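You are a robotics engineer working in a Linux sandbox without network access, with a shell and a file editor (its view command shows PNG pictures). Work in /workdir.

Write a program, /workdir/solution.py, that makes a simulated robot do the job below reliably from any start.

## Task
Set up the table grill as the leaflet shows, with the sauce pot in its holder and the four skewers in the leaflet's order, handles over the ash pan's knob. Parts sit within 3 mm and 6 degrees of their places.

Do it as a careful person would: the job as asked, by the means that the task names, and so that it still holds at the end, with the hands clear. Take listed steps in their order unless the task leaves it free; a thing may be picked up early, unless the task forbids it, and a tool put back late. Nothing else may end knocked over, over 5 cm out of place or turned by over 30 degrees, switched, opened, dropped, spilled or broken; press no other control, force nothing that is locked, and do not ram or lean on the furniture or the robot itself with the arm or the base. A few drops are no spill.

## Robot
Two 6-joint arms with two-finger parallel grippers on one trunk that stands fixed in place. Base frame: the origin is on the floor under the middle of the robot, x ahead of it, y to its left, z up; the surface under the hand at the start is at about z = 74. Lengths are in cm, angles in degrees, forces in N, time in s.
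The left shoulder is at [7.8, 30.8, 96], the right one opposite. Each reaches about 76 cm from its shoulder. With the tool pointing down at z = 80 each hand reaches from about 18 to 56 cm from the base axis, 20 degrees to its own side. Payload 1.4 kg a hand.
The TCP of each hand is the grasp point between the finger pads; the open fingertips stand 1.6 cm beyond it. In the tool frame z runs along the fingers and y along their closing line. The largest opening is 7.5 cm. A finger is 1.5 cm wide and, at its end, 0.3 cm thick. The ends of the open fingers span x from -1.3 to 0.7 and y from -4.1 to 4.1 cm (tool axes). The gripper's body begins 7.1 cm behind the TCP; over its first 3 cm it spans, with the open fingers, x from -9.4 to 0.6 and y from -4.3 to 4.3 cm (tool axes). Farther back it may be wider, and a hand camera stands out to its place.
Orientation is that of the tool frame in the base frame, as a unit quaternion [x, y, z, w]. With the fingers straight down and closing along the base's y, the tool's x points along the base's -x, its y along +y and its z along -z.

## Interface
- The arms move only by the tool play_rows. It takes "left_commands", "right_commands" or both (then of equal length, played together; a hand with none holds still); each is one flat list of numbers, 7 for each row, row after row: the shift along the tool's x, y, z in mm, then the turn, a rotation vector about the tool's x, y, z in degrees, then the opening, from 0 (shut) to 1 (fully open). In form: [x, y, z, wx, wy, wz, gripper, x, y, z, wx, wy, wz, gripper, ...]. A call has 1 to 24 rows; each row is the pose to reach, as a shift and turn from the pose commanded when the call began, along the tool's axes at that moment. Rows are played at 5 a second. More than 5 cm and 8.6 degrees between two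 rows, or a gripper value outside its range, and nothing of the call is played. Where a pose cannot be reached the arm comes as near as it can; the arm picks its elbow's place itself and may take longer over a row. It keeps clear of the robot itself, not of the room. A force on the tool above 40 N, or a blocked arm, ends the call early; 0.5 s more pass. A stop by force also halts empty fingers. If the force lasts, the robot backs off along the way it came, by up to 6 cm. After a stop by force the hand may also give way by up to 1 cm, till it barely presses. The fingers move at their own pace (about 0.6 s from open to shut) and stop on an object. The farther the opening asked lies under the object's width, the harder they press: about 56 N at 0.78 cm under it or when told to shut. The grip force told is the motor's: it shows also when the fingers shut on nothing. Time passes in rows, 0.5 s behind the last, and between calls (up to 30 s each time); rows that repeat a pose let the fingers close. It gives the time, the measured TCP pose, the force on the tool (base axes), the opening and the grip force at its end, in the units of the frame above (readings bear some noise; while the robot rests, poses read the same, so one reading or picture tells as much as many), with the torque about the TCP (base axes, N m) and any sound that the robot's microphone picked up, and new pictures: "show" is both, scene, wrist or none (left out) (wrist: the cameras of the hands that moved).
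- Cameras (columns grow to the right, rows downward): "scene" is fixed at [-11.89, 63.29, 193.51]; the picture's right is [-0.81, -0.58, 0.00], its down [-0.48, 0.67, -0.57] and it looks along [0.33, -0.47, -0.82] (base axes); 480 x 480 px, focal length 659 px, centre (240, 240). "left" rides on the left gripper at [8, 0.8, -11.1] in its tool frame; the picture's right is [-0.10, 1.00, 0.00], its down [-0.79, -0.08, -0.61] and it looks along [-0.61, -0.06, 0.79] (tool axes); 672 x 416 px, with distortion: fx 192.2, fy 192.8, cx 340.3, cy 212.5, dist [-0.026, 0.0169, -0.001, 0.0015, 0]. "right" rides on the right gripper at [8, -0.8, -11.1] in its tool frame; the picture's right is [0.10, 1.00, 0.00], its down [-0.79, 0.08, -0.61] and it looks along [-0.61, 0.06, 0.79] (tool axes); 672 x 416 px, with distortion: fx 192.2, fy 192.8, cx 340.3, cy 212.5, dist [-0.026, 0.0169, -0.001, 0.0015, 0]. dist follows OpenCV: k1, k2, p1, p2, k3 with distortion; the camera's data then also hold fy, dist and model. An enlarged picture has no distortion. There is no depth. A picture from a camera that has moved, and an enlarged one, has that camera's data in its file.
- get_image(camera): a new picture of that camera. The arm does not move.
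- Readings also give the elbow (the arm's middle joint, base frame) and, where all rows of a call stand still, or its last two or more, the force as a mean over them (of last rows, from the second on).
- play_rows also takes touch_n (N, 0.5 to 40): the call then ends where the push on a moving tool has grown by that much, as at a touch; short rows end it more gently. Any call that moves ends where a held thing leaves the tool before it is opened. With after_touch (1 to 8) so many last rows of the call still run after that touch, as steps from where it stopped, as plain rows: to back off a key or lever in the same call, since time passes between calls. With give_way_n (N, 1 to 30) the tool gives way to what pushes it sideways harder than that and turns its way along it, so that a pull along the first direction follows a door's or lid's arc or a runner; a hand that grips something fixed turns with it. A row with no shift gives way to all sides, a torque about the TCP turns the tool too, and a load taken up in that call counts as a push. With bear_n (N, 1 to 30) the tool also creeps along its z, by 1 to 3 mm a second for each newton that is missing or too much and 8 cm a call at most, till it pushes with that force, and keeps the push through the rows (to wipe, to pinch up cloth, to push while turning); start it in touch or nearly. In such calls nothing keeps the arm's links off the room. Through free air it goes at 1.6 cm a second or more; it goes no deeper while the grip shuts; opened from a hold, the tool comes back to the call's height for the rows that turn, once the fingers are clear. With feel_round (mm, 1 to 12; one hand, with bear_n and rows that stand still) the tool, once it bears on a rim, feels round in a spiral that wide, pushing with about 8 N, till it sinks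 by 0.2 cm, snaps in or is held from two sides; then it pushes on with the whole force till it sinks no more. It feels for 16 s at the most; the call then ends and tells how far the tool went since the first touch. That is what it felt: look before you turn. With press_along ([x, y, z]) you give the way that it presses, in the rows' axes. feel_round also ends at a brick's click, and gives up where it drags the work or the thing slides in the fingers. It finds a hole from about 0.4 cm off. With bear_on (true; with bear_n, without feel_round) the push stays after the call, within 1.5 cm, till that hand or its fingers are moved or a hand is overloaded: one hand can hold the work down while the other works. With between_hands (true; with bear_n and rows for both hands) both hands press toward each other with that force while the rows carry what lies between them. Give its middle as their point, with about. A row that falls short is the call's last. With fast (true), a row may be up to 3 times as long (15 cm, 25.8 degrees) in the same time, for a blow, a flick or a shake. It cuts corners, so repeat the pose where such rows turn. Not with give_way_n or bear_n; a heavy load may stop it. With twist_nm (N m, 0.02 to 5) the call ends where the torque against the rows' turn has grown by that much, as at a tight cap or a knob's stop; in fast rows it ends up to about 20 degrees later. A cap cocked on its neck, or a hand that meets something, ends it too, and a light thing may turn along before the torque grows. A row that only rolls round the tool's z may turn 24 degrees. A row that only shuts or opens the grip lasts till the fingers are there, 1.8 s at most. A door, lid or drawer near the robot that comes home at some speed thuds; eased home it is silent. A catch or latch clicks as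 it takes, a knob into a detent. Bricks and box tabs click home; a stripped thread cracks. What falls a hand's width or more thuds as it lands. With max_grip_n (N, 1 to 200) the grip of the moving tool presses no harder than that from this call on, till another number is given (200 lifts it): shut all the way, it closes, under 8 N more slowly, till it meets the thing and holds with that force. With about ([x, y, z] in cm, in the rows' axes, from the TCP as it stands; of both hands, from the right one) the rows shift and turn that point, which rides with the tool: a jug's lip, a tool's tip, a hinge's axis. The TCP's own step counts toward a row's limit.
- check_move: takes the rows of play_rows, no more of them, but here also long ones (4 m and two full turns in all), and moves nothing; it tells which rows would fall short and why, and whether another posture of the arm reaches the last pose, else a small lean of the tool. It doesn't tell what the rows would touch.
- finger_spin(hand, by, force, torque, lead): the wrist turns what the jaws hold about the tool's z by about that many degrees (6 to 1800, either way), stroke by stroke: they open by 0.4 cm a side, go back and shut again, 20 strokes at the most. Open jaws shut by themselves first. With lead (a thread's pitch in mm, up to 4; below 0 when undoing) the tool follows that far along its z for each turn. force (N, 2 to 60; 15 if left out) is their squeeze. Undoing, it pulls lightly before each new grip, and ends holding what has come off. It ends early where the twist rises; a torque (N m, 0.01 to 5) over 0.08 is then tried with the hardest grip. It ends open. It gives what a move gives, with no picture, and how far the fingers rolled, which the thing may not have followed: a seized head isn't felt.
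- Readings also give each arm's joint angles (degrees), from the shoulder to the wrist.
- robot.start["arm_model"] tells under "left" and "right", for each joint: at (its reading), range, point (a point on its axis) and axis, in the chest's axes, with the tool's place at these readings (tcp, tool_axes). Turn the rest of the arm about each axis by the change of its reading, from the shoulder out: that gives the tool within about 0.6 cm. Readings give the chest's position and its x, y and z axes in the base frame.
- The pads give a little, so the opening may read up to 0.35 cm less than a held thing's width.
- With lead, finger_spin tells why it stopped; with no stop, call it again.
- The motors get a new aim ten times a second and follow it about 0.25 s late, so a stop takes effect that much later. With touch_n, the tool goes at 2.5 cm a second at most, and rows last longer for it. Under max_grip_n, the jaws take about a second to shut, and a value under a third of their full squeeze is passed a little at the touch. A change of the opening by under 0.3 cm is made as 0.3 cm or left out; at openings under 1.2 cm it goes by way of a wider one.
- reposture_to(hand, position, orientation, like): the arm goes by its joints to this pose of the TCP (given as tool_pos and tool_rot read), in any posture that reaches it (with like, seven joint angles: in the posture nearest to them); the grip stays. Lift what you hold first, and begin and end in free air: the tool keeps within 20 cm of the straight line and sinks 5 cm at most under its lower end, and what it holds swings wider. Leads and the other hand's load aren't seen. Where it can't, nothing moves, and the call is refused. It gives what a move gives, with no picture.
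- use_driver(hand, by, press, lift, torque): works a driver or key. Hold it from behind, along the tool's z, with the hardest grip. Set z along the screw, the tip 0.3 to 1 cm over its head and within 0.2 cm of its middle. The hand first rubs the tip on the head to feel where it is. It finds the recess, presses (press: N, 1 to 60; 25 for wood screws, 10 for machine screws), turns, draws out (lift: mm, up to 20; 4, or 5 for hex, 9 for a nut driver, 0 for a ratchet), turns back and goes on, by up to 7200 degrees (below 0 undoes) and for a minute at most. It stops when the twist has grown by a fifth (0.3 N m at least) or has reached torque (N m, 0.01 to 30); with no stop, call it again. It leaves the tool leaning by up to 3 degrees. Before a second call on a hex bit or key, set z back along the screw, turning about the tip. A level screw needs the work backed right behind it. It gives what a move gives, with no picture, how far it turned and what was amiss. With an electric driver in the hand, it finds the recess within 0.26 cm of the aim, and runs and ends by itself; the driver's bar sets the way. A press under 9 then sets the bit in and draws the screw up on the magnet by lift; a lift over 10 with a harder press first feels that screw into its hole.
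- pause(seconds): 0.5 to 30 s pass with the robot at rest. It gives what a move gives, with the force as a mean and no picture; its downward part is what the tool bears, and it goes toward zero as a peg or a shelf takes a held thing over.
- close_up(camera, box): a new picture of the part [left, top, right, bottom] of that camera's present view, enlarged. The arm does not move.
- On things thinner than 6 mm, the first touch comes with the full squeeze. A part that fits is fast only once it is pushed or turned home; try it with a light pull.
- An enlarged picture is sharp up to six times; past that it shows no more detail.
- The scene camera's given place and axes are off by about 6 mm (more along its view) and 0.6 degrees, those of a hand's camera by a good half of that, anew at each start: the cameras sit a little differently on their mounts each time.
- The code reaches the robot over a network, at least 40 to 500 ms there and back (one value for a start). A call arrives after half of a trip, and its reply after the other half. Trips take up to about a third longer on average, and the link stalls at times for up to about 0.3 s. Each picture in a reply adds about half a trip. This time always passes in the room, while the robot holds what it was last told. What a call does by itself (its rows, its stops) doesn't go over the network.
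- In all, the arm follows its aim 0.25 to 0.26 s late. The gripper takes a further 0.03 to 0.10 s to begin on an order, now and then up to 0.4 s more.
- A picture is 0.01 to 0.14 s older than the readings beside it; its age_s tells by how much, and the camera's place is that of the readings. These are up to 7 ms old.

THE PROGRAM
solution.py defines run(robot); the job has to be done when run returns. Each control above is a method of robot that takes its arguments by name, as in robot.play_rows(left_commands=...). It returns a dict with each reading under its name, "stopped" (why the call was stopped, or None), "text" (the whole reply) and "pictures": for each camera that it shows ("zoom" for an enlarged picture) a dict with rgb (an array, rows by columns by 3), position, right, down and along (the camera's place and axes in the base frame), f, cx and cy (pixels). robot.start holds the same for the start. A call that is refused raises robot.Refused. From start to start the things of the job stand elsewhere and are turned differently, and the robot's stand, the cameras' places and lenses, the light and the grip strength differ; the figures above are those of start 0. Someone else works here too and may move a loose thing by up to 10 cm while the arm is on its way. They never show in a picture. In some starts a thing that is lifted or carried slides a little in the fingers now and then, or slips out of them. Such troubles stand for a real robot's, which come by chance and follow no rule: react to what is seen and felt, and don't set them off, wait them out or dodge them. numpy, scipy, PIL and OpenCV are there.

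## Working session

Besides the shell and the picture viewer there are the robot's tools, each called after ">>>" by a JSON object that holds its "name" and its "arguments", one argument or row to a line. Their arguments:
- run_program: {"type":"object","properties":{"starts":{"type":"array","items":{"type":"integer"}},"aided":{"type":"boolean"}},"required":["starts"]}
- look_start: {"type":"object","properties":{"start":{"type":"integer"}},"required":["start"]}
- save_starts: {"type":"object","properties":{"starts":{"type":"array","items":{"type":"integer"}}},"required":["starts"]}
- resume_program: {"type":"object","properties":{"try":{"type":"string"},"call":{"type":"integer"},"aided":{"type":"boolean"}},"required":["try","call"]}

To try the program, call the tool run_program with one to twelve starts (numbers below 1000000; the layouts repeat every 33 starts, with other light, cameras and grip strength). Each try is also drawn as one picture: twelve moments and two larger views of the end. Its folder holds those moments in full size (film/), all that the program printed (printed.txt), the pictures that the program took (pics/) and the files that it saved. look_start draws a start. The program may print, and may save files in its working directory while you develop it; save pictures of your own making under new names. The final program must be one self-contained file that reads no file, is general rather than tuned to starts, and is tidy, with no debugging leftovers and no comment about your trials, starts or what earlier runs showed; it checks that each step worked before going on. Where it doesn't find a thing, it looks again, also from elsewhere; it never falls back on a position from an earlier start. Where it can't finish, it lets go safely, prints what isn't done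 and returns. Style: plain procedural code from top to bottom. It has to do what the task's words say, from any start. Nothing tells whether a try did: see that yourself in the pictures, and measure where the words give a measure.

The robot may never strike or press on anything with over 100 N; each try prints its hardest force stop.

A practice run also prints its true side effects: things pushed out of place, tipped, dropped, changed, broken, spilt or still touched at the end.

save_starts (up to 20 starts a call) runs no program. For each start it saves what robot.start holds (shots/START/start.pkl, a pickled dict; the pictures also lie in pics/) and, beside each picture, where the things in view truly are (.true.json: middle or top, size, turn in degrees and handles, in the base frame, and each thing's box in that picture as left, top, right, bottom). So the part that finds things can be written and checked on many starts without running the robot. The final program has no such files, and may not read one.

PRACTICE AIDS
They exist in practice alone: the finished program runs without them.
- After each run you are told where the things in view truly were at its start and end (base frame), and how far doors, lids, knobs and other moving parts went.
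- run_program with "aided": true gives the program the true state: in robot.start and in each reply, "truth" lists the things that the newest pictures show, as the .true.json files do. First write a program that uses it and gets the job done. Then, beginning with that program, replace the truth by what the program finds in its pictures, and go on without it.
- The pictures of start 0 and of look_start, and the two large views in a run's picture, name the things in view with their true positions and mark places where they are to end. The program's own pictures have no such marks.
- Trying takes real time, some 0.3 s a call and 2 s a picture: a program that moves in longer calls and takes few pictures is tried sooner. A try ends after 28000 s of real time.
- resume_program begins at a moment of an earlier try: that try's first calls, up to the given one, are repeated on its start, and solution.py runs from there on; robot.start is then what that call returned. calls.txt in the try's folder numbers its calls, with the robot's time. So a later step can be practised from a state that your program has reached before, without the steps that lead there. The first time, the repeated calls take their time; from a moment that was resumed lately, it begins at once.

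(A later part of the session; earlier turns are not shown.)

```bash
cd /workdir; cat src/i_look.py
```

```text
# ---------------------------------------------------------------- looking

TILES = ([0, 0, 336, 208], [336, 0, 672, 208])
VIEW_SLACK = np.array([0.6, 0.6, 0.6, 1.5, 1.5, 1.5])
REPEATS = {"grate": (1.805, 0, 0), "pepper": (0, 2.06, 0)}


def zoom(job, hand, window):
    return job.robot.close_up(camera=hand, box=[int(side) for side in window])["pictures"]["zoom"]


def cover_of(job, hand, tool):
    """What the two hands hide from this one's camera, in its tool's frame."""
    other = inv(tool) @ tool_pose(job, OTHER[hand])
    return hull(hand_solids(job.reply[hand + "_opening"], 0.25)
                + [carry(other, solid) for solid in hand_solids(job.reply[OTHER[hand] + "_opening"], 0.25) + CAMERA_SOLIDS])


def take_view(job, hand, windows, whole=True):
    shots = ([job.robot.get_image(camera=hand)["pictures"][hand]] if whole else []) + [zoom(job, hand, window) for window in windows]
    tool = tool_pose(job, hand)
    return {"hand": hand, "joints": read_joints(job.reply, hand), "tool": tool, "guess": tool, "slack": VIEW_SLACK,
            "cover": cover_of(job, hand, tool), "pictures": [prepare(shot, job.mount[hand]) for shot in shots]}


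def window_on(job, hand, points, least=170):
    """The part of the hand's picture that shows these points."""
    pixels = project(job.lens[hand], carry(inv(tool_pose(job, hand) @ job.mount[hand]), points))
    low, high = np.clip([pixels.min(0) - 12, pixels.max(0) + 12], 0, [672, 416])
    size = np.array([1, 416 / 672]) * np.clip(np.max((high - low) * [1, 672 / 416]), least, 400)
    corner = np.clip((low + high - size) / 2, 0, [672, 416] - size)
    return [*corner, *(corner + size)]


def outline_points(job, hand, names):
    """Points on the named things that the hand does not hide from its camera."""
    tool = tool_pose(job, hand)
    points = np.vstack([carry(where(job, name), SKIN[name]) for name in names])
    seen = carry(inv(tool @ job.mount[hand]), points)
    shown = in_frame(job.lens[hand], seen) & (seen[:, 1] < 0.25 * seen[:, 2])
    return points[shown] if shown.any() else points


def align(job, view, pictures):
    """The view's tool, turned so that the edges of the things on the table lie about where the pictures have edges."""
    camera, steps = view["tool"] @ pictures[0]["mount"], np.arange(-4, 4.1, 0.5)
    turns = np.array(list(itertools.product(steps, steps, (-2, -1, 0, 1, 2))))
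    R, scores, total = Rotation.from_rotvec(turns, degrees=True).as_matrix().astype(np.float32), 0, 1e-6
    for picture in pictures:
        rows = []
        for name, T in standing(job, job.lost):
            index = edges_in_view(picture, camera, SHAPES[name], T, blockers_of(job, view, [name]))
            seen, _, _, lengths = edge_lines(picture, inv(camera) @ T, SHAPES[name], index)
            rows += list(np.c_[seen, SHAPES[name]["runs"][index] @ (inv(camera) @ T)[:3, :3].T, lengths * (0.3 if name == "grate" else 1)])
        if len(rows) > 30:
            rows = np.array(rows, np.float32)
            length = rows[:, 6].sum()
            rows = rows[np.searchsorted(np.cumsum(rows[:, 6]), (np.arange(300) + 0.5) / 300 * length)]
            scores += edge_scores(picture, 1 if picture["f"] < 300 else 2, rows[:, :3] @ R, rows[:, 3:6] @ R).mean(1) * length
            total += length
    return camera @ pose(R[np.argmax(scores / total - 0.002 * np.sum(turns ** 2, 1))]) @ inv(pictures[0]["mount"])


def register(job, view, pictures, tries=6):
    """Find the pose of the view's tool among the things on the table, as they are known."""
    names = [name for name, _ in standing(job, job.lost)]
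    rigid, rng, best = {name: [0.01] * 6 for name in names}, np.random.default_rng(0), (-1, view["tool"])
    for k in range(tries):
        start = {**view, "tool": view["guess"] @ shift(*rng.normal(0, 0.6 * (k > 0), 3)), "pictures": pictures}
        start["tool"] = start["tool"] if k == 1 else align(job, start, pictures)
        poses, shares = match(job, [start], names, (0.7, 0.6, 0.5, 0.4, 0.3, 0.25), slack=rigid)
        mark = sum(share * length for share, length in shares.values()) / (sum(length for _, length in shares.values()) + 1)
        best = max(best, (mark, poses[0]), key=lambda pair: pair[0])
        if mark > 0.7:
            break
    TRACE('  register', k, best[0], to_six(inv(view["guess"]) @ best[1]))
    view["tool"] = best[1]


def rivals_of(job, name):
    """Other places of a thing that look much like its known one, each with the lead that it needs: a rail may lean in its
    sockets, and the grate's bars and the pieces of pepper repeat."""
    if name in RAILS:
        return [(nearest_seat(job, name) @ shift(0, 0, abs(a) / 7) @ spin(0, a) @ shift(0, 0, -abs(a) / 7), 0.08 + 0.05 * (a != 0))
                for a in (0, -4, 4, -8, 8)]
    return [(job.place[name] @ shift(*np.multiply(REPEATS[name], s)), 0.04) for s in (-1, 1)]


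def follow_rivals(job, views, name, share):
    """Take a rival place for a thing if the views fit clearly better that way."""
    found = [(max(share, 0.34), job.place[name])]
    slack = {name: (0.1, 0.08, 0.05, 1.0, 0.1, 0.4)} if name in RAILS else None
    for job.place[name], lead in rivals_of(job, name):
        poses, shares = match(job, steadied(views, 0.005), [name], (0.2, 0.15, 0.1, 0.08), slack=slack)
        found.append((shares.get(name, [0])[0] - lead, job.place[name] @ inv(where(job, name)) @ poses[name]))
    best, job.place[name] = max(found, key=lambda trial: trial[0])
    if best > found[0][0]: TRACE('  RIVAL', name, np.array([t[0] for t in found]), to_six(inv(found[0][1]) @ job.place[name]))
    return best > found[0][0]


def follow_slide(job, views, name):
    """Allow for a held thing having slid or swung between the fingers, if the views fit clearly better that way."""
    views, held, tool = steadied(views, 0.005), job.place[name], views[0]["tool"]
    slides = np.array([shift(x, 0, z) @ spin(1, a) for x in np.arange(-0.9, 1, 0.3) for z in np.arange(-0.9, 1.6, 0.3) for a in np.arange(-30, 31, 2)])
    poses, found = tool @ slides @ held, []
    for T in [tool @ held, *poses[best_apart(poses, edge_votes(job, views, name, poses, 1), 3, 0.8, 5)]]:
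        job.place[name] = inv(tool) @ T
        slack = {name: (0.3, 0.03, 0.3, 0.3, 3, 0.3)} if found else None
        fitted, shares = match(job, views, [name], (0.3, 0.25, 0.2, 0.15, 0.1, 0.08), slack=slack)
        share, length = shares.get(name, (0, 0))
        found.append((share - 0.05 * gap(inv(held), inv(fitted[name]) @ tool)[0], length, inv(tool) @ fitted[name]))
        if found[0][0] > 0.72:
            break
    share, length, _ = found[0]
    better = [trial for trial in found if trial[1] > max(0.7 * length, 350) and trial[0] > max(share + 0.03 + 50 / trial[1], 0.45)]
    job.place[name] = max(better, key=lambda trial: trial[0])[2] if better else held
    if better: TRACE('  SLID', name, np.array([t[0] for t in found]), to_six(job.place[name] @ inv(held)))
    return bool(better)


def check_blade(job, views, name):
    """Note whether a skewer's blade lies flat or stands on its edge."""
    T, solid, sums = where(job, name), hull([solid for colour, solid in SHAPES[name]["parts"] if colour != "mirror"]), np.full((2, 2), 1e-6)
    for view, (k, P) in itertools.product(views, enumerate((T, T @ spin(1, 90)))):
        picture = view["pictures"][-1]
        camera = view["tool"] @ picture["mount"]
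        index = edges_in_view(picture, camera, BLADE, P, blockers_of(job, view, [name]) + [(solid, T)])
        if len(index):
            _, pixels, runs, lengths = edge_lines(picture, inv(camera) @ P, BLADE, index)
            sums[k] += find_edges(picture, pixels, runs, 1.2)[1] @ lengths, lengths.sum()
    flat_share, edge_share = sums[:, 0] / sums[:, 1]
    TRACE('  blade', name, flat_share, edge_share, sums[:, 1])
    if sums[:, 1].min() > 100 and abs(flat_share - edge_share) > 0.1:
        job.on_edge[name] = edge_share > flat_share


def take_views(job, hand, focus):
    """A view with a close-up of the focus; at the grill, the other hand adds one from where it stands by."""
    views, other = [take_view(job, hand, [window_on(job, hand, outline_points(job, hand, focus))])], OTHER[hand]
    if any(name in with_load(job, "grill") for name in focus) and overlooks(job, other, tool_pose(job, other)):
        points = np.vstack([carry(where(job, name), SKIN[name]) for name in {"grill", *focus}])
        views.append(take_view(job, other, [window_on(job, other, points, 112)], other in job.travelled))
    return views


def look(job, hand, focus):
    """Improve all poses by new views of the focus; things that are not where they were are sought in them.

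    Returns the names of the things that they show in their known places.
    """
    views, load = take_views(job, hand, focus), held_by(job, hand)
    names, fine = [name for name in job.place if name not in job.lost], (0.5, 0.4, 0.3, 0.25, 0.2, 0.15, 0.1, 0.08)
    for again in (False, True):
        for view in views[::-1]:
            doubt = min(0.15 + np.abs(view["joints"] - job.last_seen_at.get(view["hand"], 999)).max() / 60, 0.6)
            if view["hand"] in job.travelled or again and view["hand"] == hand:
                doubt, view["slack"] = 1.0, VIEW_SLACK
                register(job, view, view["pictures"][:1 if view["hand"] == hand else 2], 4)
            view["slack"] = VIEW_SLACK * doubt
        slack = {name: slack_of(job, name, doubt) for name in names}
        poses, shares = match(job, views, names, fine, slack=slack)
        fitted = [{**view, "tool": poses[k]} for k, view in enumerate(views)]
        doubtful = [name for name in RAILS if job.on.get(name) == "grill" and load != "grill" and shares.get(name, [1])[0] < 0.55]
        doubtful += [name for name in REPEATS if name in focus and job.on[name] != "grill" and shares.get(name, [1])[0] < 0.8]
        changed = [follow_rivals(job, fitted, name, shares[name][0]) for name in doubtful if shares[name][1] > 600]
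        if load and load != "grill" and shares.get(load, (0, 0))[0] < 0.72:
            changed.append(follow_slide(job, fitted, load))
        if any(changed):
            poses, shares = match(job, fitted, names, fine[2:], slack=slack)
        seen = [name for name in shares if shares[name][0] > (0.3 if name in (*RAILS, "skewer rest") else 0.42)]
        if set(focus) <= {*seen, load} or doubt == 1:
            break
    missed = [name for name, (share, length) in shares.items() if name not in seen and (name in focus or share < 0.22 and length > 700)]
    if missed:
        poses, _ = match(job, fitted, seen, (0.3, 0.2, 0.1, 0.08), slack=slack)
    adopt(job, views, poses, seen)
    for view in views:
        learn_error(job, view)
        job.travelled.discard(view["hand"])
    job.unsure -= set(seen) & set(focus)
    for name in set(seen) & set(focus) & set(FOODS):
        if job.on[name] == "grill":
            check_blade(job, views, name)
    TRACE_LOOK(job, views, shares, focus)
    for name in missed:
        if job.on[name] is None or name in focus and job.on[name] in ("rail stand", "skewer rest"):
            job.lost.update(with_load(job, name))
            seek(job, views, name)
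    return seen


def seek(job, views, name):
    """Search the views for a lost thing near its last place, and for what it carried."""
    if enter(job, views, name, job.place.get(name) if job.on.get(name) is None else where(job, name)):
        job.lost -= set(with_load(job, name))
    return name in job.place and name not in job.lost


def viewpoint(job, target, turn=0):
    """The hand and the tool's pose for a good view of a point on the table; turn picks among several."""
    hand = "left" if (target[1] > -4) != (turn % 3 == 2 and abs(target[1]) < 25) else "right"
    hand = OTHER[hand] if held_by(job, hand) else hand
    away = unit(np.r_[target[:2] - [6, 30 * SIDE[hand]], 0])
    tools = np.array([aimed(hand, np.r_[(target - away * back)[:2], z], tilt, (0, 30, 0, -30)[turn % 4])
                      for back in np.arange(-4, 40, 4.0) for z in (96, 100, 104) for tilt in (0, 10, 20, 30)])
    seen = (np.linalg.inv(tools @ job.mount[hand]) @ np.r_[target, 1])[:, :3]
    cost = np.abs(seen[:, 1] / seen[:, 2] + 0.33) * 8 + np.abs(np.linalg.norm(seen, axis=1) - 36) / 8 + reach_cost(job, hand, tools, 0)
    cost[headroom(job, hand, tools, 4) < 3] = np.inf
    return hand, tools[cost.argmin()]


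def search(job, name):
    """Look for a thing from several sides: round its last place if it had one, and else all over the table."""
    last = [where(job, name)[:3, 3] * [1, 1, 0] + [0, 0, TABLE]] * 3 if name in job.place else []
    for turn, target in enumerate(last + [np.array([x, y, TABLE]) for x, y in ((45, -45), (45, -8), (45, 30), (65, 15), (65, -30), (30, -20))]):
        hand, T = viewpoint(job, target, turn if turn < len(last) else 0)
        job.opening[hand] = 7.5
        go(job, hand, T)
        view = take_view(job, hand, TILES)
        register(job, view, view["pictures"])
        improve(job, [view])
        learn_error(job, view)
        if enter(job, [view], name) if turn >= len(last) else seek(job, [view], name):
            job.lost -= set(with_load(job, name))
            return
    raise RuntimeError(f"the {name} is not to be found")


def learn_mount(job, hand, pictures):
    """Where the camera truly sits on the hand, from close-ups of the open fingertips."""
    ties = [(None, "tool", np.eye(4), [0.001] * 6), (None, "tips", np.eye(4), (0.3, 0.3, 0.3, 0.05, 0.05, 0.05))]
    poses, shares = fit({"tool": np.eye(4), "tips": np.eye(4)}, ties, [(picture, "tool", "tips", FINGERTIPS, ()) for picture in pictures],
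                        (0.35, 0.3, 0.25, 0.2, 0.15, 0.1, 0.07, 0.05))
    TRACE('mount', hand, to_six(poses["tips"]), shares)
    if shares["tips"][0] > 0.4:
        job.mount[hand] = inv(poses["tips"]) @ job.mount[hand]


def survey(job, sideways):
    """Find the things from two poses of each hand. Returns the views."""
    near, far = [], []
    for hand in SIDE:
        views, tips = [], []
        for x, z, tilt in ((27, 105, 12), (42, 108, 24)):
            go(job, hand, shift(x, sideways * SIDE[hand], z) @ spin(1, -tilt) @ DOWN)
            views.append(take_view(job, hand, TILES, False))
            tips.append(prepare(zoom(job, hand, [230, 160, 450, 296]), job.mount[hand]))
        learn_mount(job, hand, tips)
        for picture in views[0]["pictures"] + views[1]["pictures"]:
            picture["mount"] = job.mount[hand]
        learn_wood(job, views[0])
        near.append(views[0])
        far.append(views[1])
    TRACE_SAVE('survey', job, (near, far))
    return take_in(job, near, far)


def take_in(job, near, far):
    views = anchor(job, [{**view, "slack": (0.5, 0.5, 0.5, 3, 3, 3)} for view in far])
    if views:
        improve(job, views, (0.6, 0.5, 0.4, 0.3, 0.3, 0.2))
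        for view in views:
            learn_error(job, view)
        for view in near:
            if view["hand"] in job.last_seen_at:
                view["tool"] = view["guess"] = corrected(view["hand"], job.error[view["hand"]], view["joints"])
                view["slack"] = (0.3, 0.3, 0.3, 0.8, 0.8, 0.8)
                register(job, view, view["pictures"])
                views.append(view)
        improve(job, views)
        for name in ("ash pan", "rail stand", "skewer rest", "grate", "pot", "leaflet", *RAILS, *FOODS):
            enter(job, views, name)
    return views


# The foods' printed colours against the paper: brightness, red over green and green over blue (logarithms).
PRINTED = {"sausage": (-0.8, 0.45, 0.05), "maize": (-0.65, 0.2, 0.45), "pepper": (-0.9, -0.15, 0.2), "cheese": (-0.25, 0.02, 0.12)}


def printed_order(job, view, picture):
    """The four foods from left to right in the leaflet's last panel, and how badly their colours fit."""
    u, w = np.meshgrid(np.arange(7, 26, 0.1), np.arange(15, -1, -0.1))
    seen = carry(inv(view["tool"] @ picture["mount"]) @ where(job, "leaflet") @ BOARD, np.stack([u, 0 * u, w], -1))
    shown = in_frame(picture, seen)
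    if shown.mean() < 0.4:
        return np.inf, None
    tint = tints(sample(picture["tones"][0], project(picture, seen)))
    paper = shown & (tint[..., 0] > np.percentile(tint[shown][:, 0], 50))
    patches = cv2.blur(tint - np.median(tint[paper], 0), (5, 13)) + 9 * ~shown[..., None]
    misfit = {food: np.sum(((patches - colour) / [0.3, 0.1, 0.1]) ** 2, -1) for food, colour in PRINTED.items()}
    best = min((sum(misfit[food][:, k * step:k * step + 130] for k, food in enumerate(order)).min(), order)
               for order in itertools.permutations(FOODS) for step in range(12, 18))
    TRACE('order', best)
    return best


def read_order(job, views):
    """Read the skewers' order in these views; where they don't show it clearly, look at the leaflet from other places."""
    for turn in range(7):
        readings = [printed_order(job, view, picture) for view in views for picture in view["pictures"]]
        misfit, order = min(readings, key=lambda reading: reading[0], default=(np.inf, None))
        if misfit < 3 + 0.7 * turn:
            return order
        panel = carry(where(job, "leaflet") @ BOARD, [(u, 0, w) for u in (7, 24) for w in (0, 15)])
        hand, T = viewpoint(job, panel.mean(0), turn)
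        go(job, hand, T)
        views = [take_view(job, hand, [window_on(job, hand, panel)])]
        register(job, views[0], views[0]["pictures"][:1])
        if turn < 2 or not enter(job, views, "leaflet"):
            improve(job, views)
    raise RuntimeError("the leaflet cannot be read")
```

```bash
cd /workdir; cat src/j_work.py
```

```text
# ---------------------------------------------------------------- taking things and letting them go

def goal(job, hand, base, T, rise=0.0):
    """The tool's pose that brings its load, or the empty tool, above the pose T on a base thing (None for the table)."""
    load = held_by(job, hand)
    return shift(0, 0, rise) @ (where(job, base) @ T if base else T) @ (inv(job.place[load]) if load else np.eye(4))


def home_in(job, hand, base, T, rise, within, tries=3):
    """Move to that goal, then look and correct. within and the result: the miss sideways and in height."""
    for _ in range(tries):
        if joint_room(joints_to(job, hand, goal(job, hand, base, T, rise))) < 0:
            raise RuntimeError(f"the {hand} arm does not reach far enough")
        reach(job, hand, goal(job, hand, base, T, rise), np.array(within) * 0.8, 3)
        target = goal(job, hand, base, T, rise)
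        blocked = miss(job, hand, target)[1] > 0.7 and tool_pose(job, hand)[2, 3] > target[2, 3] - 0.2
        watch(job, hand, [name for name in (base, held_by(job, hand)) if name])
        left = miss(job, hand, goal(job, hand, base, T, rise))
        TRACE('home', base, held_by(job, hand), rise, left)
        if np.all(left < within) or blocked:
            break
    return left


def watch(job, hand, focus):
    """Look, and make sure that the things in focus are where they should be."""
    job.unsure.update(name for name in focus if job.on[name] == "grill")
    seen = look(job, hand, focus)
    for name in focus:
        if name not in seen and job.on[name] != hand:
            if job.on[name] == "grill":
                lose(job, name)
            raise RuntimeError(f"the {name} is not seen where it was")


def close_on(job, hand, name, grasp):
    job.opening[hand], job.grasp[hand], job.attempt = grasp["opening"], grasp, (name, hand, grasp["number"])
    go(job, hand, goal(job, hand, name, grasp["pose"], 7))
    watch(job, hand, [name])
    home_in(job, hand, name, grasp["pose"], 3.6, (0.4, 0.7), 2)
    if home_in(job, hand, name, grasp["pose"], 0, (0.22, 0.35)).max() > 0.7:
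        raise RuntimeError(f"the fingers do not get round the {name}")
    off = to_six(inv(tool_pose(job, hand)) @ where(job, name) @ grasp["pose"])
    width = set_fingers(job, hand, 0, 18 if name == "pot" else 60)
    TRACE('closed', name, width, off)
    if not grasp["width"] - 0.5 < width < grasp["width"] + 0.35:
        set_fingers(job, hand, grasp["opening"])
        raise RuntimeError(f"the fingers did not get the {name}")
    put(job, name, hand, from_six(off * [1, 0, 1, 0, 1, 0]) @ inv(grasp["pose"]))
    job.handled.add(name)


def pick(job, hand, name, grasp):
    if job.on[name] != hand:
        close_on(job, hand, name, grasp)
        glide(job, hand, shift(0, 0, 3.5) @ tool_pose(job, hand), 0.25)


def let_go(job, hand, base, T):
    """Open the fingers, with the load at the pose T on a base thing, and draw the hand up."""
    name = held_by(job, hand)
    put(job, name, base, T)
    job.unsure.add(name)
    job.placings[name] += base == "grill"
    job.on_edge[name] = False
    set_fingers(job, hand, job.grasp[hand]["release"])
    glide(job, hand, shift(0, 0, 4.5) @ tool_pose(job, hand), 0.4)
    set_fingers(job, hand, 7.5)
    if name not in look(job, hand, [name, base] if base else [name]) and job.on[name] == base:
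        lose(job, name)


def set_down(job, hand, spot):
    go(job, hand, goal(job, hand, None, spot, 6))
    watch(job, hand, [held_by(job, hand)])
    home_in(job, hand, None, spot, 1.2, (0.7, 0.6), 2)
    glide(job, hand, goal(job, hand, None, spot, -0.4))
    let_go(job, hand, None, spot)


# ---------------------------------------------------------------- the parts into their places

ENTRY = {"grate": 4.6, "pot": 0.9, **dict.fromkeys(RAILS, 2.25), **dict.fromkeys(FOODS, 1.8)}


def look_from_beside(job, hand, seat, rise):
    """Hold the load beside the grill, where it does not hide it, and look."""
    tools = np.array([goal(job, hand, "grill", shift(0, y, 0) @ seat, rise) for y in (-11, 11, -7, 7, 0)])
    cameras = carry(inv(where(job, "grill")), (tools @ job.mount[hand])[:, :3, 3])
    costs = np.minimum(reach_cost(job, hand, tools, 0), 20) + np.abs(cameras[:, 1]) / 8 + [0, 0, 2, 2, 5]
    go(job, hand, tools[np.argmin(costs + 50 * (headroom(job, hand, tools, 2.4) < 2))])
    watch(job, hand, ["grill", held_by(job, hand)])


def put_home(job, hand, base, seat, roll=0):
    """Centre the load just over its seat and let it go. Returns whether it got there."""
    name = held_by(job, hand)
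    rise, within = (0.8, 0.14) if name in FOODS else (0.35, 0.25 if name in RAILS else 0.14)
    if name != "pot" and home_in(job, hand, base, seat @ spin(1, roll), rise, (within, 0.3), 4).max() > 0.6:
        return False
    if name in FOODS:
        ease_down(job, hand, where(job, name)[2, 3] - (where(job, base) @ seat)[2, 3] - 0.25)
    elif name != "grate":
        glide(job, hand, goal(job, hand, base, seat, -0.15), 0.15)
    let_go(job, hand, base, seat)
    return True


def lower_into(job, hand, base, seat):
    """Bring the load down into its seat: over the opening, a little way in, and then home."""
    name = held_by(job, hand)
    if name == "grate":
        look_from_beside(job, hand, seat, ENTRY[name] + 3.5)
    else:
        go(job, hand, goal(job, hand, base, seat, ENTRY[name] + (6 if name in FOODS else 4)))
        watch(job, hand, [base, name])
    for _ in range(4):
        home_in(job, hand, base, seat, ENTRY[name] + 1.0, (0.2, 0.5))
        entered = name in FOODS or home_in(job, hand, base, seat, max(ENTRY[name] - 1.0, 0), (0.5, 0.55), 1)[1] < 0.55
        if entered and put_home(job, hand, base, seat):
            return
    raise RuntimeError(f"the {name} does not go into its place")


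def straighten(job, name):
    """Grasp a part that is nearly in its place and set it right there; a blade on its edge is rolled so that it falls flat."""
    seat, rolls = nearest_seat(job, name), (-40, 40) if job.on_edge.get(name) else (0,)
    there = grasp_costs(job, name, np.array([where(job, "grill") @ seat @ spin(1, a) for a in rolls]), surroundings(standing(job, [name])))
    cost, hand, k, roll = cheapest(lifting_costs(job, name)[..., None] + there)
    if not np.isfinite(cost):
        raise RuntimeError(f"the {name} cannot be grasped")
    close_on(job, hand, name, GRASPS[name][k])
    if name in FOODS:
        glide(job, hand, shift(0, 0, 1.0) @ tool_pose(job, hand), 0.15)
    if not put_home(job, hand, "grill", seat, rolls[roll]):
        raise RuntimeError(f"the {name} does not go into its place")


def rack_costs(job, name):
    """The rack of a rail or skewer, its free seats, and the cost of each hand's each grasp for setting the part in each."""
    rack = "rail stand" if name in RAILS else "skewer rest"
    seats = np.array(seats_on(job, name, rack))
    return rack, seats, grasp_costs(job, name, where(job, rack) @ seats, surroundings(standing(job, [name])), "release")


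def put_away(job, hand):
    """Set the hand's load down in a safe place: in its rack if it has one, or else on the table."""
    name = held_by(job, hand)
    if name in (*RAILS, *FOODS):
        rack, seats, costs = rack_costs(job, name)
        costs = costs[list(SIDE).index(hand), job.grasp[hand]["number"]]
        if np.isfinite(costs.min()) or name in RAILS:
            return lower_into(job, hand, rack, seats[costs.argmin()])
    cost, _, _, spot = parking(job, name, np.zeros(job.setbacks[name].shape + (1,)))
    if not np.isfinite(cost):
        job.place[name] = inv(job.grasp[hand]["pose"])
        raise RuntimeError(f"there is no room to set the {name} down")
    return set_down(job, hand, spot)


def take_off(job, name):
    """Take a skewer off the grill again."""
    cost, hand, k = cheapest(lifting_costs(job, name) + np.minimum(rack_costs(job, name)[2].min(2), 10))
    if not np.isfinite(cost):
        raise RuntimeError(f"the {name} cannot be grasped")
    job.settled.discard(name)
    pick(job, hand, name, GRASPS[name][k])
    put_away(job, hand)


def slide_in_pan(job, hand, seat):
    """Feed the ash pan into its slot till it lies there by itself; where its edge catches, try a little higher or lower."""
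    before = shift(0, -PAN_START, 0) @ seat
    go(job, hand, goal(job, hand, "grill", before, 10))
    watch(job, hand, ["grill", "ash pan"])
    home_in(job, hand, "grill", before, 2.5, (0.7, 0.9), 2)
    for rise in (0.4, 0.65, 0.15, 0.5):
        home_in(job, hand, "grill", before, rise, (0.3, 0.2), 4)
        if all(home_in(job, hand, "grill", shift(0, -out, 0) @ seat, rise, (0.5, 0.45), 2)[0] < 0.7 for out in (10.8, PAN_STOP)):
            glide(job, hand, goal(job, hand, "grill", shift(0, -PAN_STOP, 0) @ seat, -0.1))
            return let_go(job, hand, "grill", shift(0, -PAN_STOP, 0) @ seat)
        glide(job, hand, goal(job, hand, "grill", shift(0, -0.8, 0) @ before, 0.4))
        watch(job, hand, ["grill", "ash pan"])
    raise RuntimeError("the ash pan does not go into its slot")


def pan_push(job):
    """The best way to push the ash pan's knob: the hand, and the tool's poses on the grill before and after the push."""
    knob = carry(job.place["ash pan"], (0, -3.28, 1.5))
    lead, grill, grids = shift(0, min(knob[1], -9.8) + 8.3, min(knob[2] - 2.9, 0)), where(job, "grill"), surroundings(standing(job, ["ash pan"]))
    pushes = np.array([pinch((0, -10.25, 4.1), heading, tilt) for heading in (0, 180) for tilt in (0, 12, 24, 35)])
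    costs = [sum(reach_cost(job, hand, tools) + crowding(grids, tools, 0) for tools in (grill @ lead @ pushes, grill @ pushes))
             + np.tile([0, 0.3, 0.6, 0.9], 2) for hand in SIDE]
    cost, hand, k = cheapest(np.array(costs))
    if not np.isfinite(cost):
        raise RuntimeError("the ash pan's knob is out of reach")
    return hand, lead @ pushes[k], pushes[k]


def push_pan(job):
    """Push the ash pan home by its knob, with the fingers shut."""
    hand, before, after = pan_push(job)
    job.opening[hand], job.placings["ash pan"] = 0, job.placings["ash pan"] + 1
    go(job, hand, goal(job, hand, "grill", before, 6))
    watch(job, hand, ["grill", "ash pan"])
    home_in(job, hand, "grill", before, 0, (0.5, 0.35), 2)
    for beyond in (0.5, 1.1, 1.8):
        glide(job, hand, goal(job, hand, "grill", shift(0, beyond, 0) @ after), 0.25)
        lag = (inv(where(job, "grill")) @ tool_pose(job, hand))[1, 3] - after[1, 3]
        job.place["ash pan"] = shift(0, -6.5 + min(lag, 0), 1.4)
        job.unsure.add("ash pan")
        seen = look(job, hand, ["grill", "ash pan"])
        TRACE('push', beyond, lag, to_six(job.place["ash pan"]))
        if "ash pan" in seen and job.place["ash pan"][1, 3] > -6.62:
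            break
    glide(job, hand, goal(job, hand, "grill", shift(0, -1.5, 0) @ after))
    if "ash pan" not in seen:
        lose(job, "ash pan")


def misplacement(job, name):
    """How far a part on the grill is from its nearest seat: along the grill's axes in cm, and in degrees."""
    T, seat, middle = job.place[name], nearest_seat(job, name), SHAPES[name]["middle"] * (name not in FOODS)
    return np.r_[carry(T, middle) - carry(seat, middle), gap(seat, T)[1]]


def seated(job, name, allowance=0.0):
    """Whether a part is in its place. The limit grows with each placing, so that doubts about a part do not hold up the rest."""
    if job.on.get(name) != "grill" or name in job.lost or job.on_edge.get(name):
        return False
    x, y, z, angle = misplacement(job, name)
    limit = allowance + 0.03 * job.placings[name] + (0.13 if name == "ash pan" else 0.17 if name in ("grate", *FOODS) else 0.25)
    return (np.hypot(x * (name != "ash pan"), y) < limit and abs(z) < limit + 0.06
            and angle < (2.5 if name in RAILS else 4.0) + job.placings[name] + 10 * allowance)


# ---------------------------------------------------------------- dragging the grill, and a grate that lies too far away

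def level_grill(job, hand):
    """The pinched grill stays flat while the fingers swing on its wall. Enter that, and return their swing in degrees."""
    true, known, first = (np.degrees(np.arctan2(up[0], -up[2])) for up in
                          (tool_pose(job, hand)[2], job.place["grill"][:, 2], job.grasp[hand]["pose"][2]))
    job.place["grill"] = spin(1, known - true) @ job.place["grill"]
    return first - true


def drag_grill(job, way):
    """Pull the grill by a wall along as much of its way as one grasp allows. The command leads by what the soft arm lags."""
    total = np.cumsum(grasp_costs(job, "grill", way, surroundings(standing(job, ["grill"]))) + job.setbacks["grill"][..., None], 2)
    steps = np.isfinite(total).sum(2)
    mean = np.take_along_axis(total, np.maximum(steps - 1, 0)[..., None], 2)[..., 0] / np.maximum(steps, 1)
    _, hand, k = cheapest(np.where(steps > 1, mean + 0.5 * (len(way) - steps) + 2 * (steps < len(way)), np.inf))
    count = steps[list(SIDE).index(hand), k]
    if count < 2:
        raise RuntimeError("the grill is out of reach")
    close_on(job, hand, "grill", GRASPS["grill"][k])
    for n, T in enumerate([*way[1:count], *[way[count - 1]] * 4]):
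        swing, reading = level_grill(job, hand), read_pose(job.reply, hand)
        if n >= count - 1 and np.all(np.array(gap(T, resting(where(job, "grill")))) < (0.8, 3)):
            break
        target = T @ inv(resting(where(job, "grill"))) @ tool_pose(job, hand) @ spin(1, 0.7 * swing)
        step = aim_for(job, hand, target) @ inv(reading)
        if gap(job.aim[hand], reading)[0] > 7:
            break
        glide_to_aim(job, hand, step @ job.aim[hand], 0.5)
        level_grill(job, hand)
        if n % 3 == 2:
            look(job, hand, ["grill"])
        TRACE('drag', n, to_six(inv(T) @ where(job, "grill")), 'lag', to_six(inv(job.aim[hand]) @ read_pose(job.reply, hand)), swing, job.reply[hand + "_force"])
    glide_to_aim(job, hand, read_pose(job.reply, hand), 0.5)
    level_grill(job, hand)
    look(job, hand, ["grill"])
    let_go(job, hand, None, resting(where(job, "grill")))
    if np.all(np.array(gap(way[0], where(job, "grill"))) < (0.7, 3)):
        raise RuntimeError("the grill does not move")


def ready_grill(job):
    """Bring the grill toward where its slot is free and all its places are within reach. Returns whether that was needed."""
    plan = grill_plan(job)
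    if plan is None:
        raise RuntimeError("there is no room to work at the grill")
    way, moves = plan
    job.chores += len(way) > 1 or len(moves) > 0
    TRACE('plan', len(way), to_six(way[-1]), [m[:2] for m in moves])
    for name, hand, grasp, spot in moves:
        pick(job, hand, name, grasp)
        set_down(job, hand, spot)
    rest = way
    for _ in range(2):
        if len(rest) > 1:
            drag_grill(job, rest)
            here = where(job, "grill")
            apart = np.array([np.dot(gap(here, T), (1, 0.25)) for T in way])
            rest = np.array([here, *way[min(apart.argmin() + 1, len(way) - 1):]]) if apart[-1] > 2 else []
    return len(way) > 1 or len(moves) > 0


def grate_pull(job):
    """The best way to draw the grate nearer: the hand, its pose with a fingertip on the table between two bars, and the pull."""
    here, others = where(job, "grate"), standing(job, ["grate"])
    clear, grids, best = distances(relief(others) > TABLE + 0.1), surroundings(others), (np.inf,)
    gaps = carry(here, [(1.805 * k, y, 0) for k in range(-5, 6) for y in (-3.6, 3.6)])
    leans = [(30, 0), (38, 0), (45, 0), (50, -45), (50, 45)]
    for hand in SIDE:
        hooks = np.array([aimed(hand, p, tilt, roll) for tilt, roll in leans for p in gaps])
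        tips = spread_out(hooks, finger_points(0))
        arms = np.tile(gaps, (len(leans), 1)) - here[:3, 3]
        hooks[:, :3, 3] += here[:3, 3] + arms - tips[np.arange(len(tips)), tips[..., 2].argmin(1)]
        hooking = reach_cost(job, hand, hooks, 3) + crowding(grids, shift(0, 0, 0.3) @ hooks, 0) + np.repeat([0, 0.1, 0.5, 2, 2], len(gaps))
        for heading in np.arange(120, 241, 10) if np.isfinite(hooking).any() else ():
            toward = spin(2, heading)[:3, 0]
            way = np.array([shift(*toward * d) @ here for d in np.arange(2, 15.0, 2)])
            room = np.minimum.accumulate(under(clear, spread_out(way, footprint("grate"))).min(1))
            lifting = np.minimum(grasp_costs(job, "grate", way, grids).min((0, 1)), np.hypot(way[:, 0, 3] - 6, np.abs(way[:, 1, 3]) - 30) / 4)
            costs = np.where(room > 1, lifting + np.maximum(5 - room, 0) / 2 + np.arange(len(room)) / 12, np.inf)
            pull = way[costs.argmin(), :3, 3] - here[:3, 3]
            ends = shift(*pull + 0.3 * UP) @ hooks
            total = (costs.min() + hooking + reach_cost(job, hand, ends, 3) + crowding(grids, ends, 0)
                     + np.abs(np.cross(arms, toward)[:, 2]) / 2 - arms @ toward / 10)
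            best = min(best, (total.min(), hand, hooks[total.argmin()], pull), key=lambda option: option[0])
    if len(best) == 1:
        raise RuntimeError("the grate is out of reach")
    TRACE('pull', best[0], best[1], to_six(inv(here) @ best[2]), best[3])
    return best[1:]


def draw_grate(job):
    """Draw the grate nearer with the tips of the shut fingers between its bars."""
    hand, hook, pull = grate_pull(job)
    hook, job.opening[hand] = inv(where(job, "grate")) @ hook, 0
    go(job, hand, goal(job, hand, "grate", hook, 5))
    watch(job, hand, ["grate"])
    home_in(job, hand, "grate", hook, 1.5, (0.45, 0.4), 2)
    start = goal(job, hand, "grate", hook)
    glide(job, hand, shift(0, 0, -0.4) @ start)
    step = -1.4 * UP
    for _ in range(4):
        play(job, hand, between(job.aim[hand], shift(*step) @ job.aim[hand], 0.5, 3))
        step = unit(pull) * ((start[:3, 3] + pull - tool_pose(job, hand)[:3, 3]) @ unit(pull) + 1)
        if step @ unit(pull) < 0.7:
            break
    glide_to_aim(job, hand, read_pose(job.reply, hand), 0.5)
    glide(job, hand, shift(0, 0, 6) @ tool_pose(job, hand), 0.5)
    job.place["grate"] = shift(*pull) @ where(job, "grate")
    lose(job, "grate")
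```

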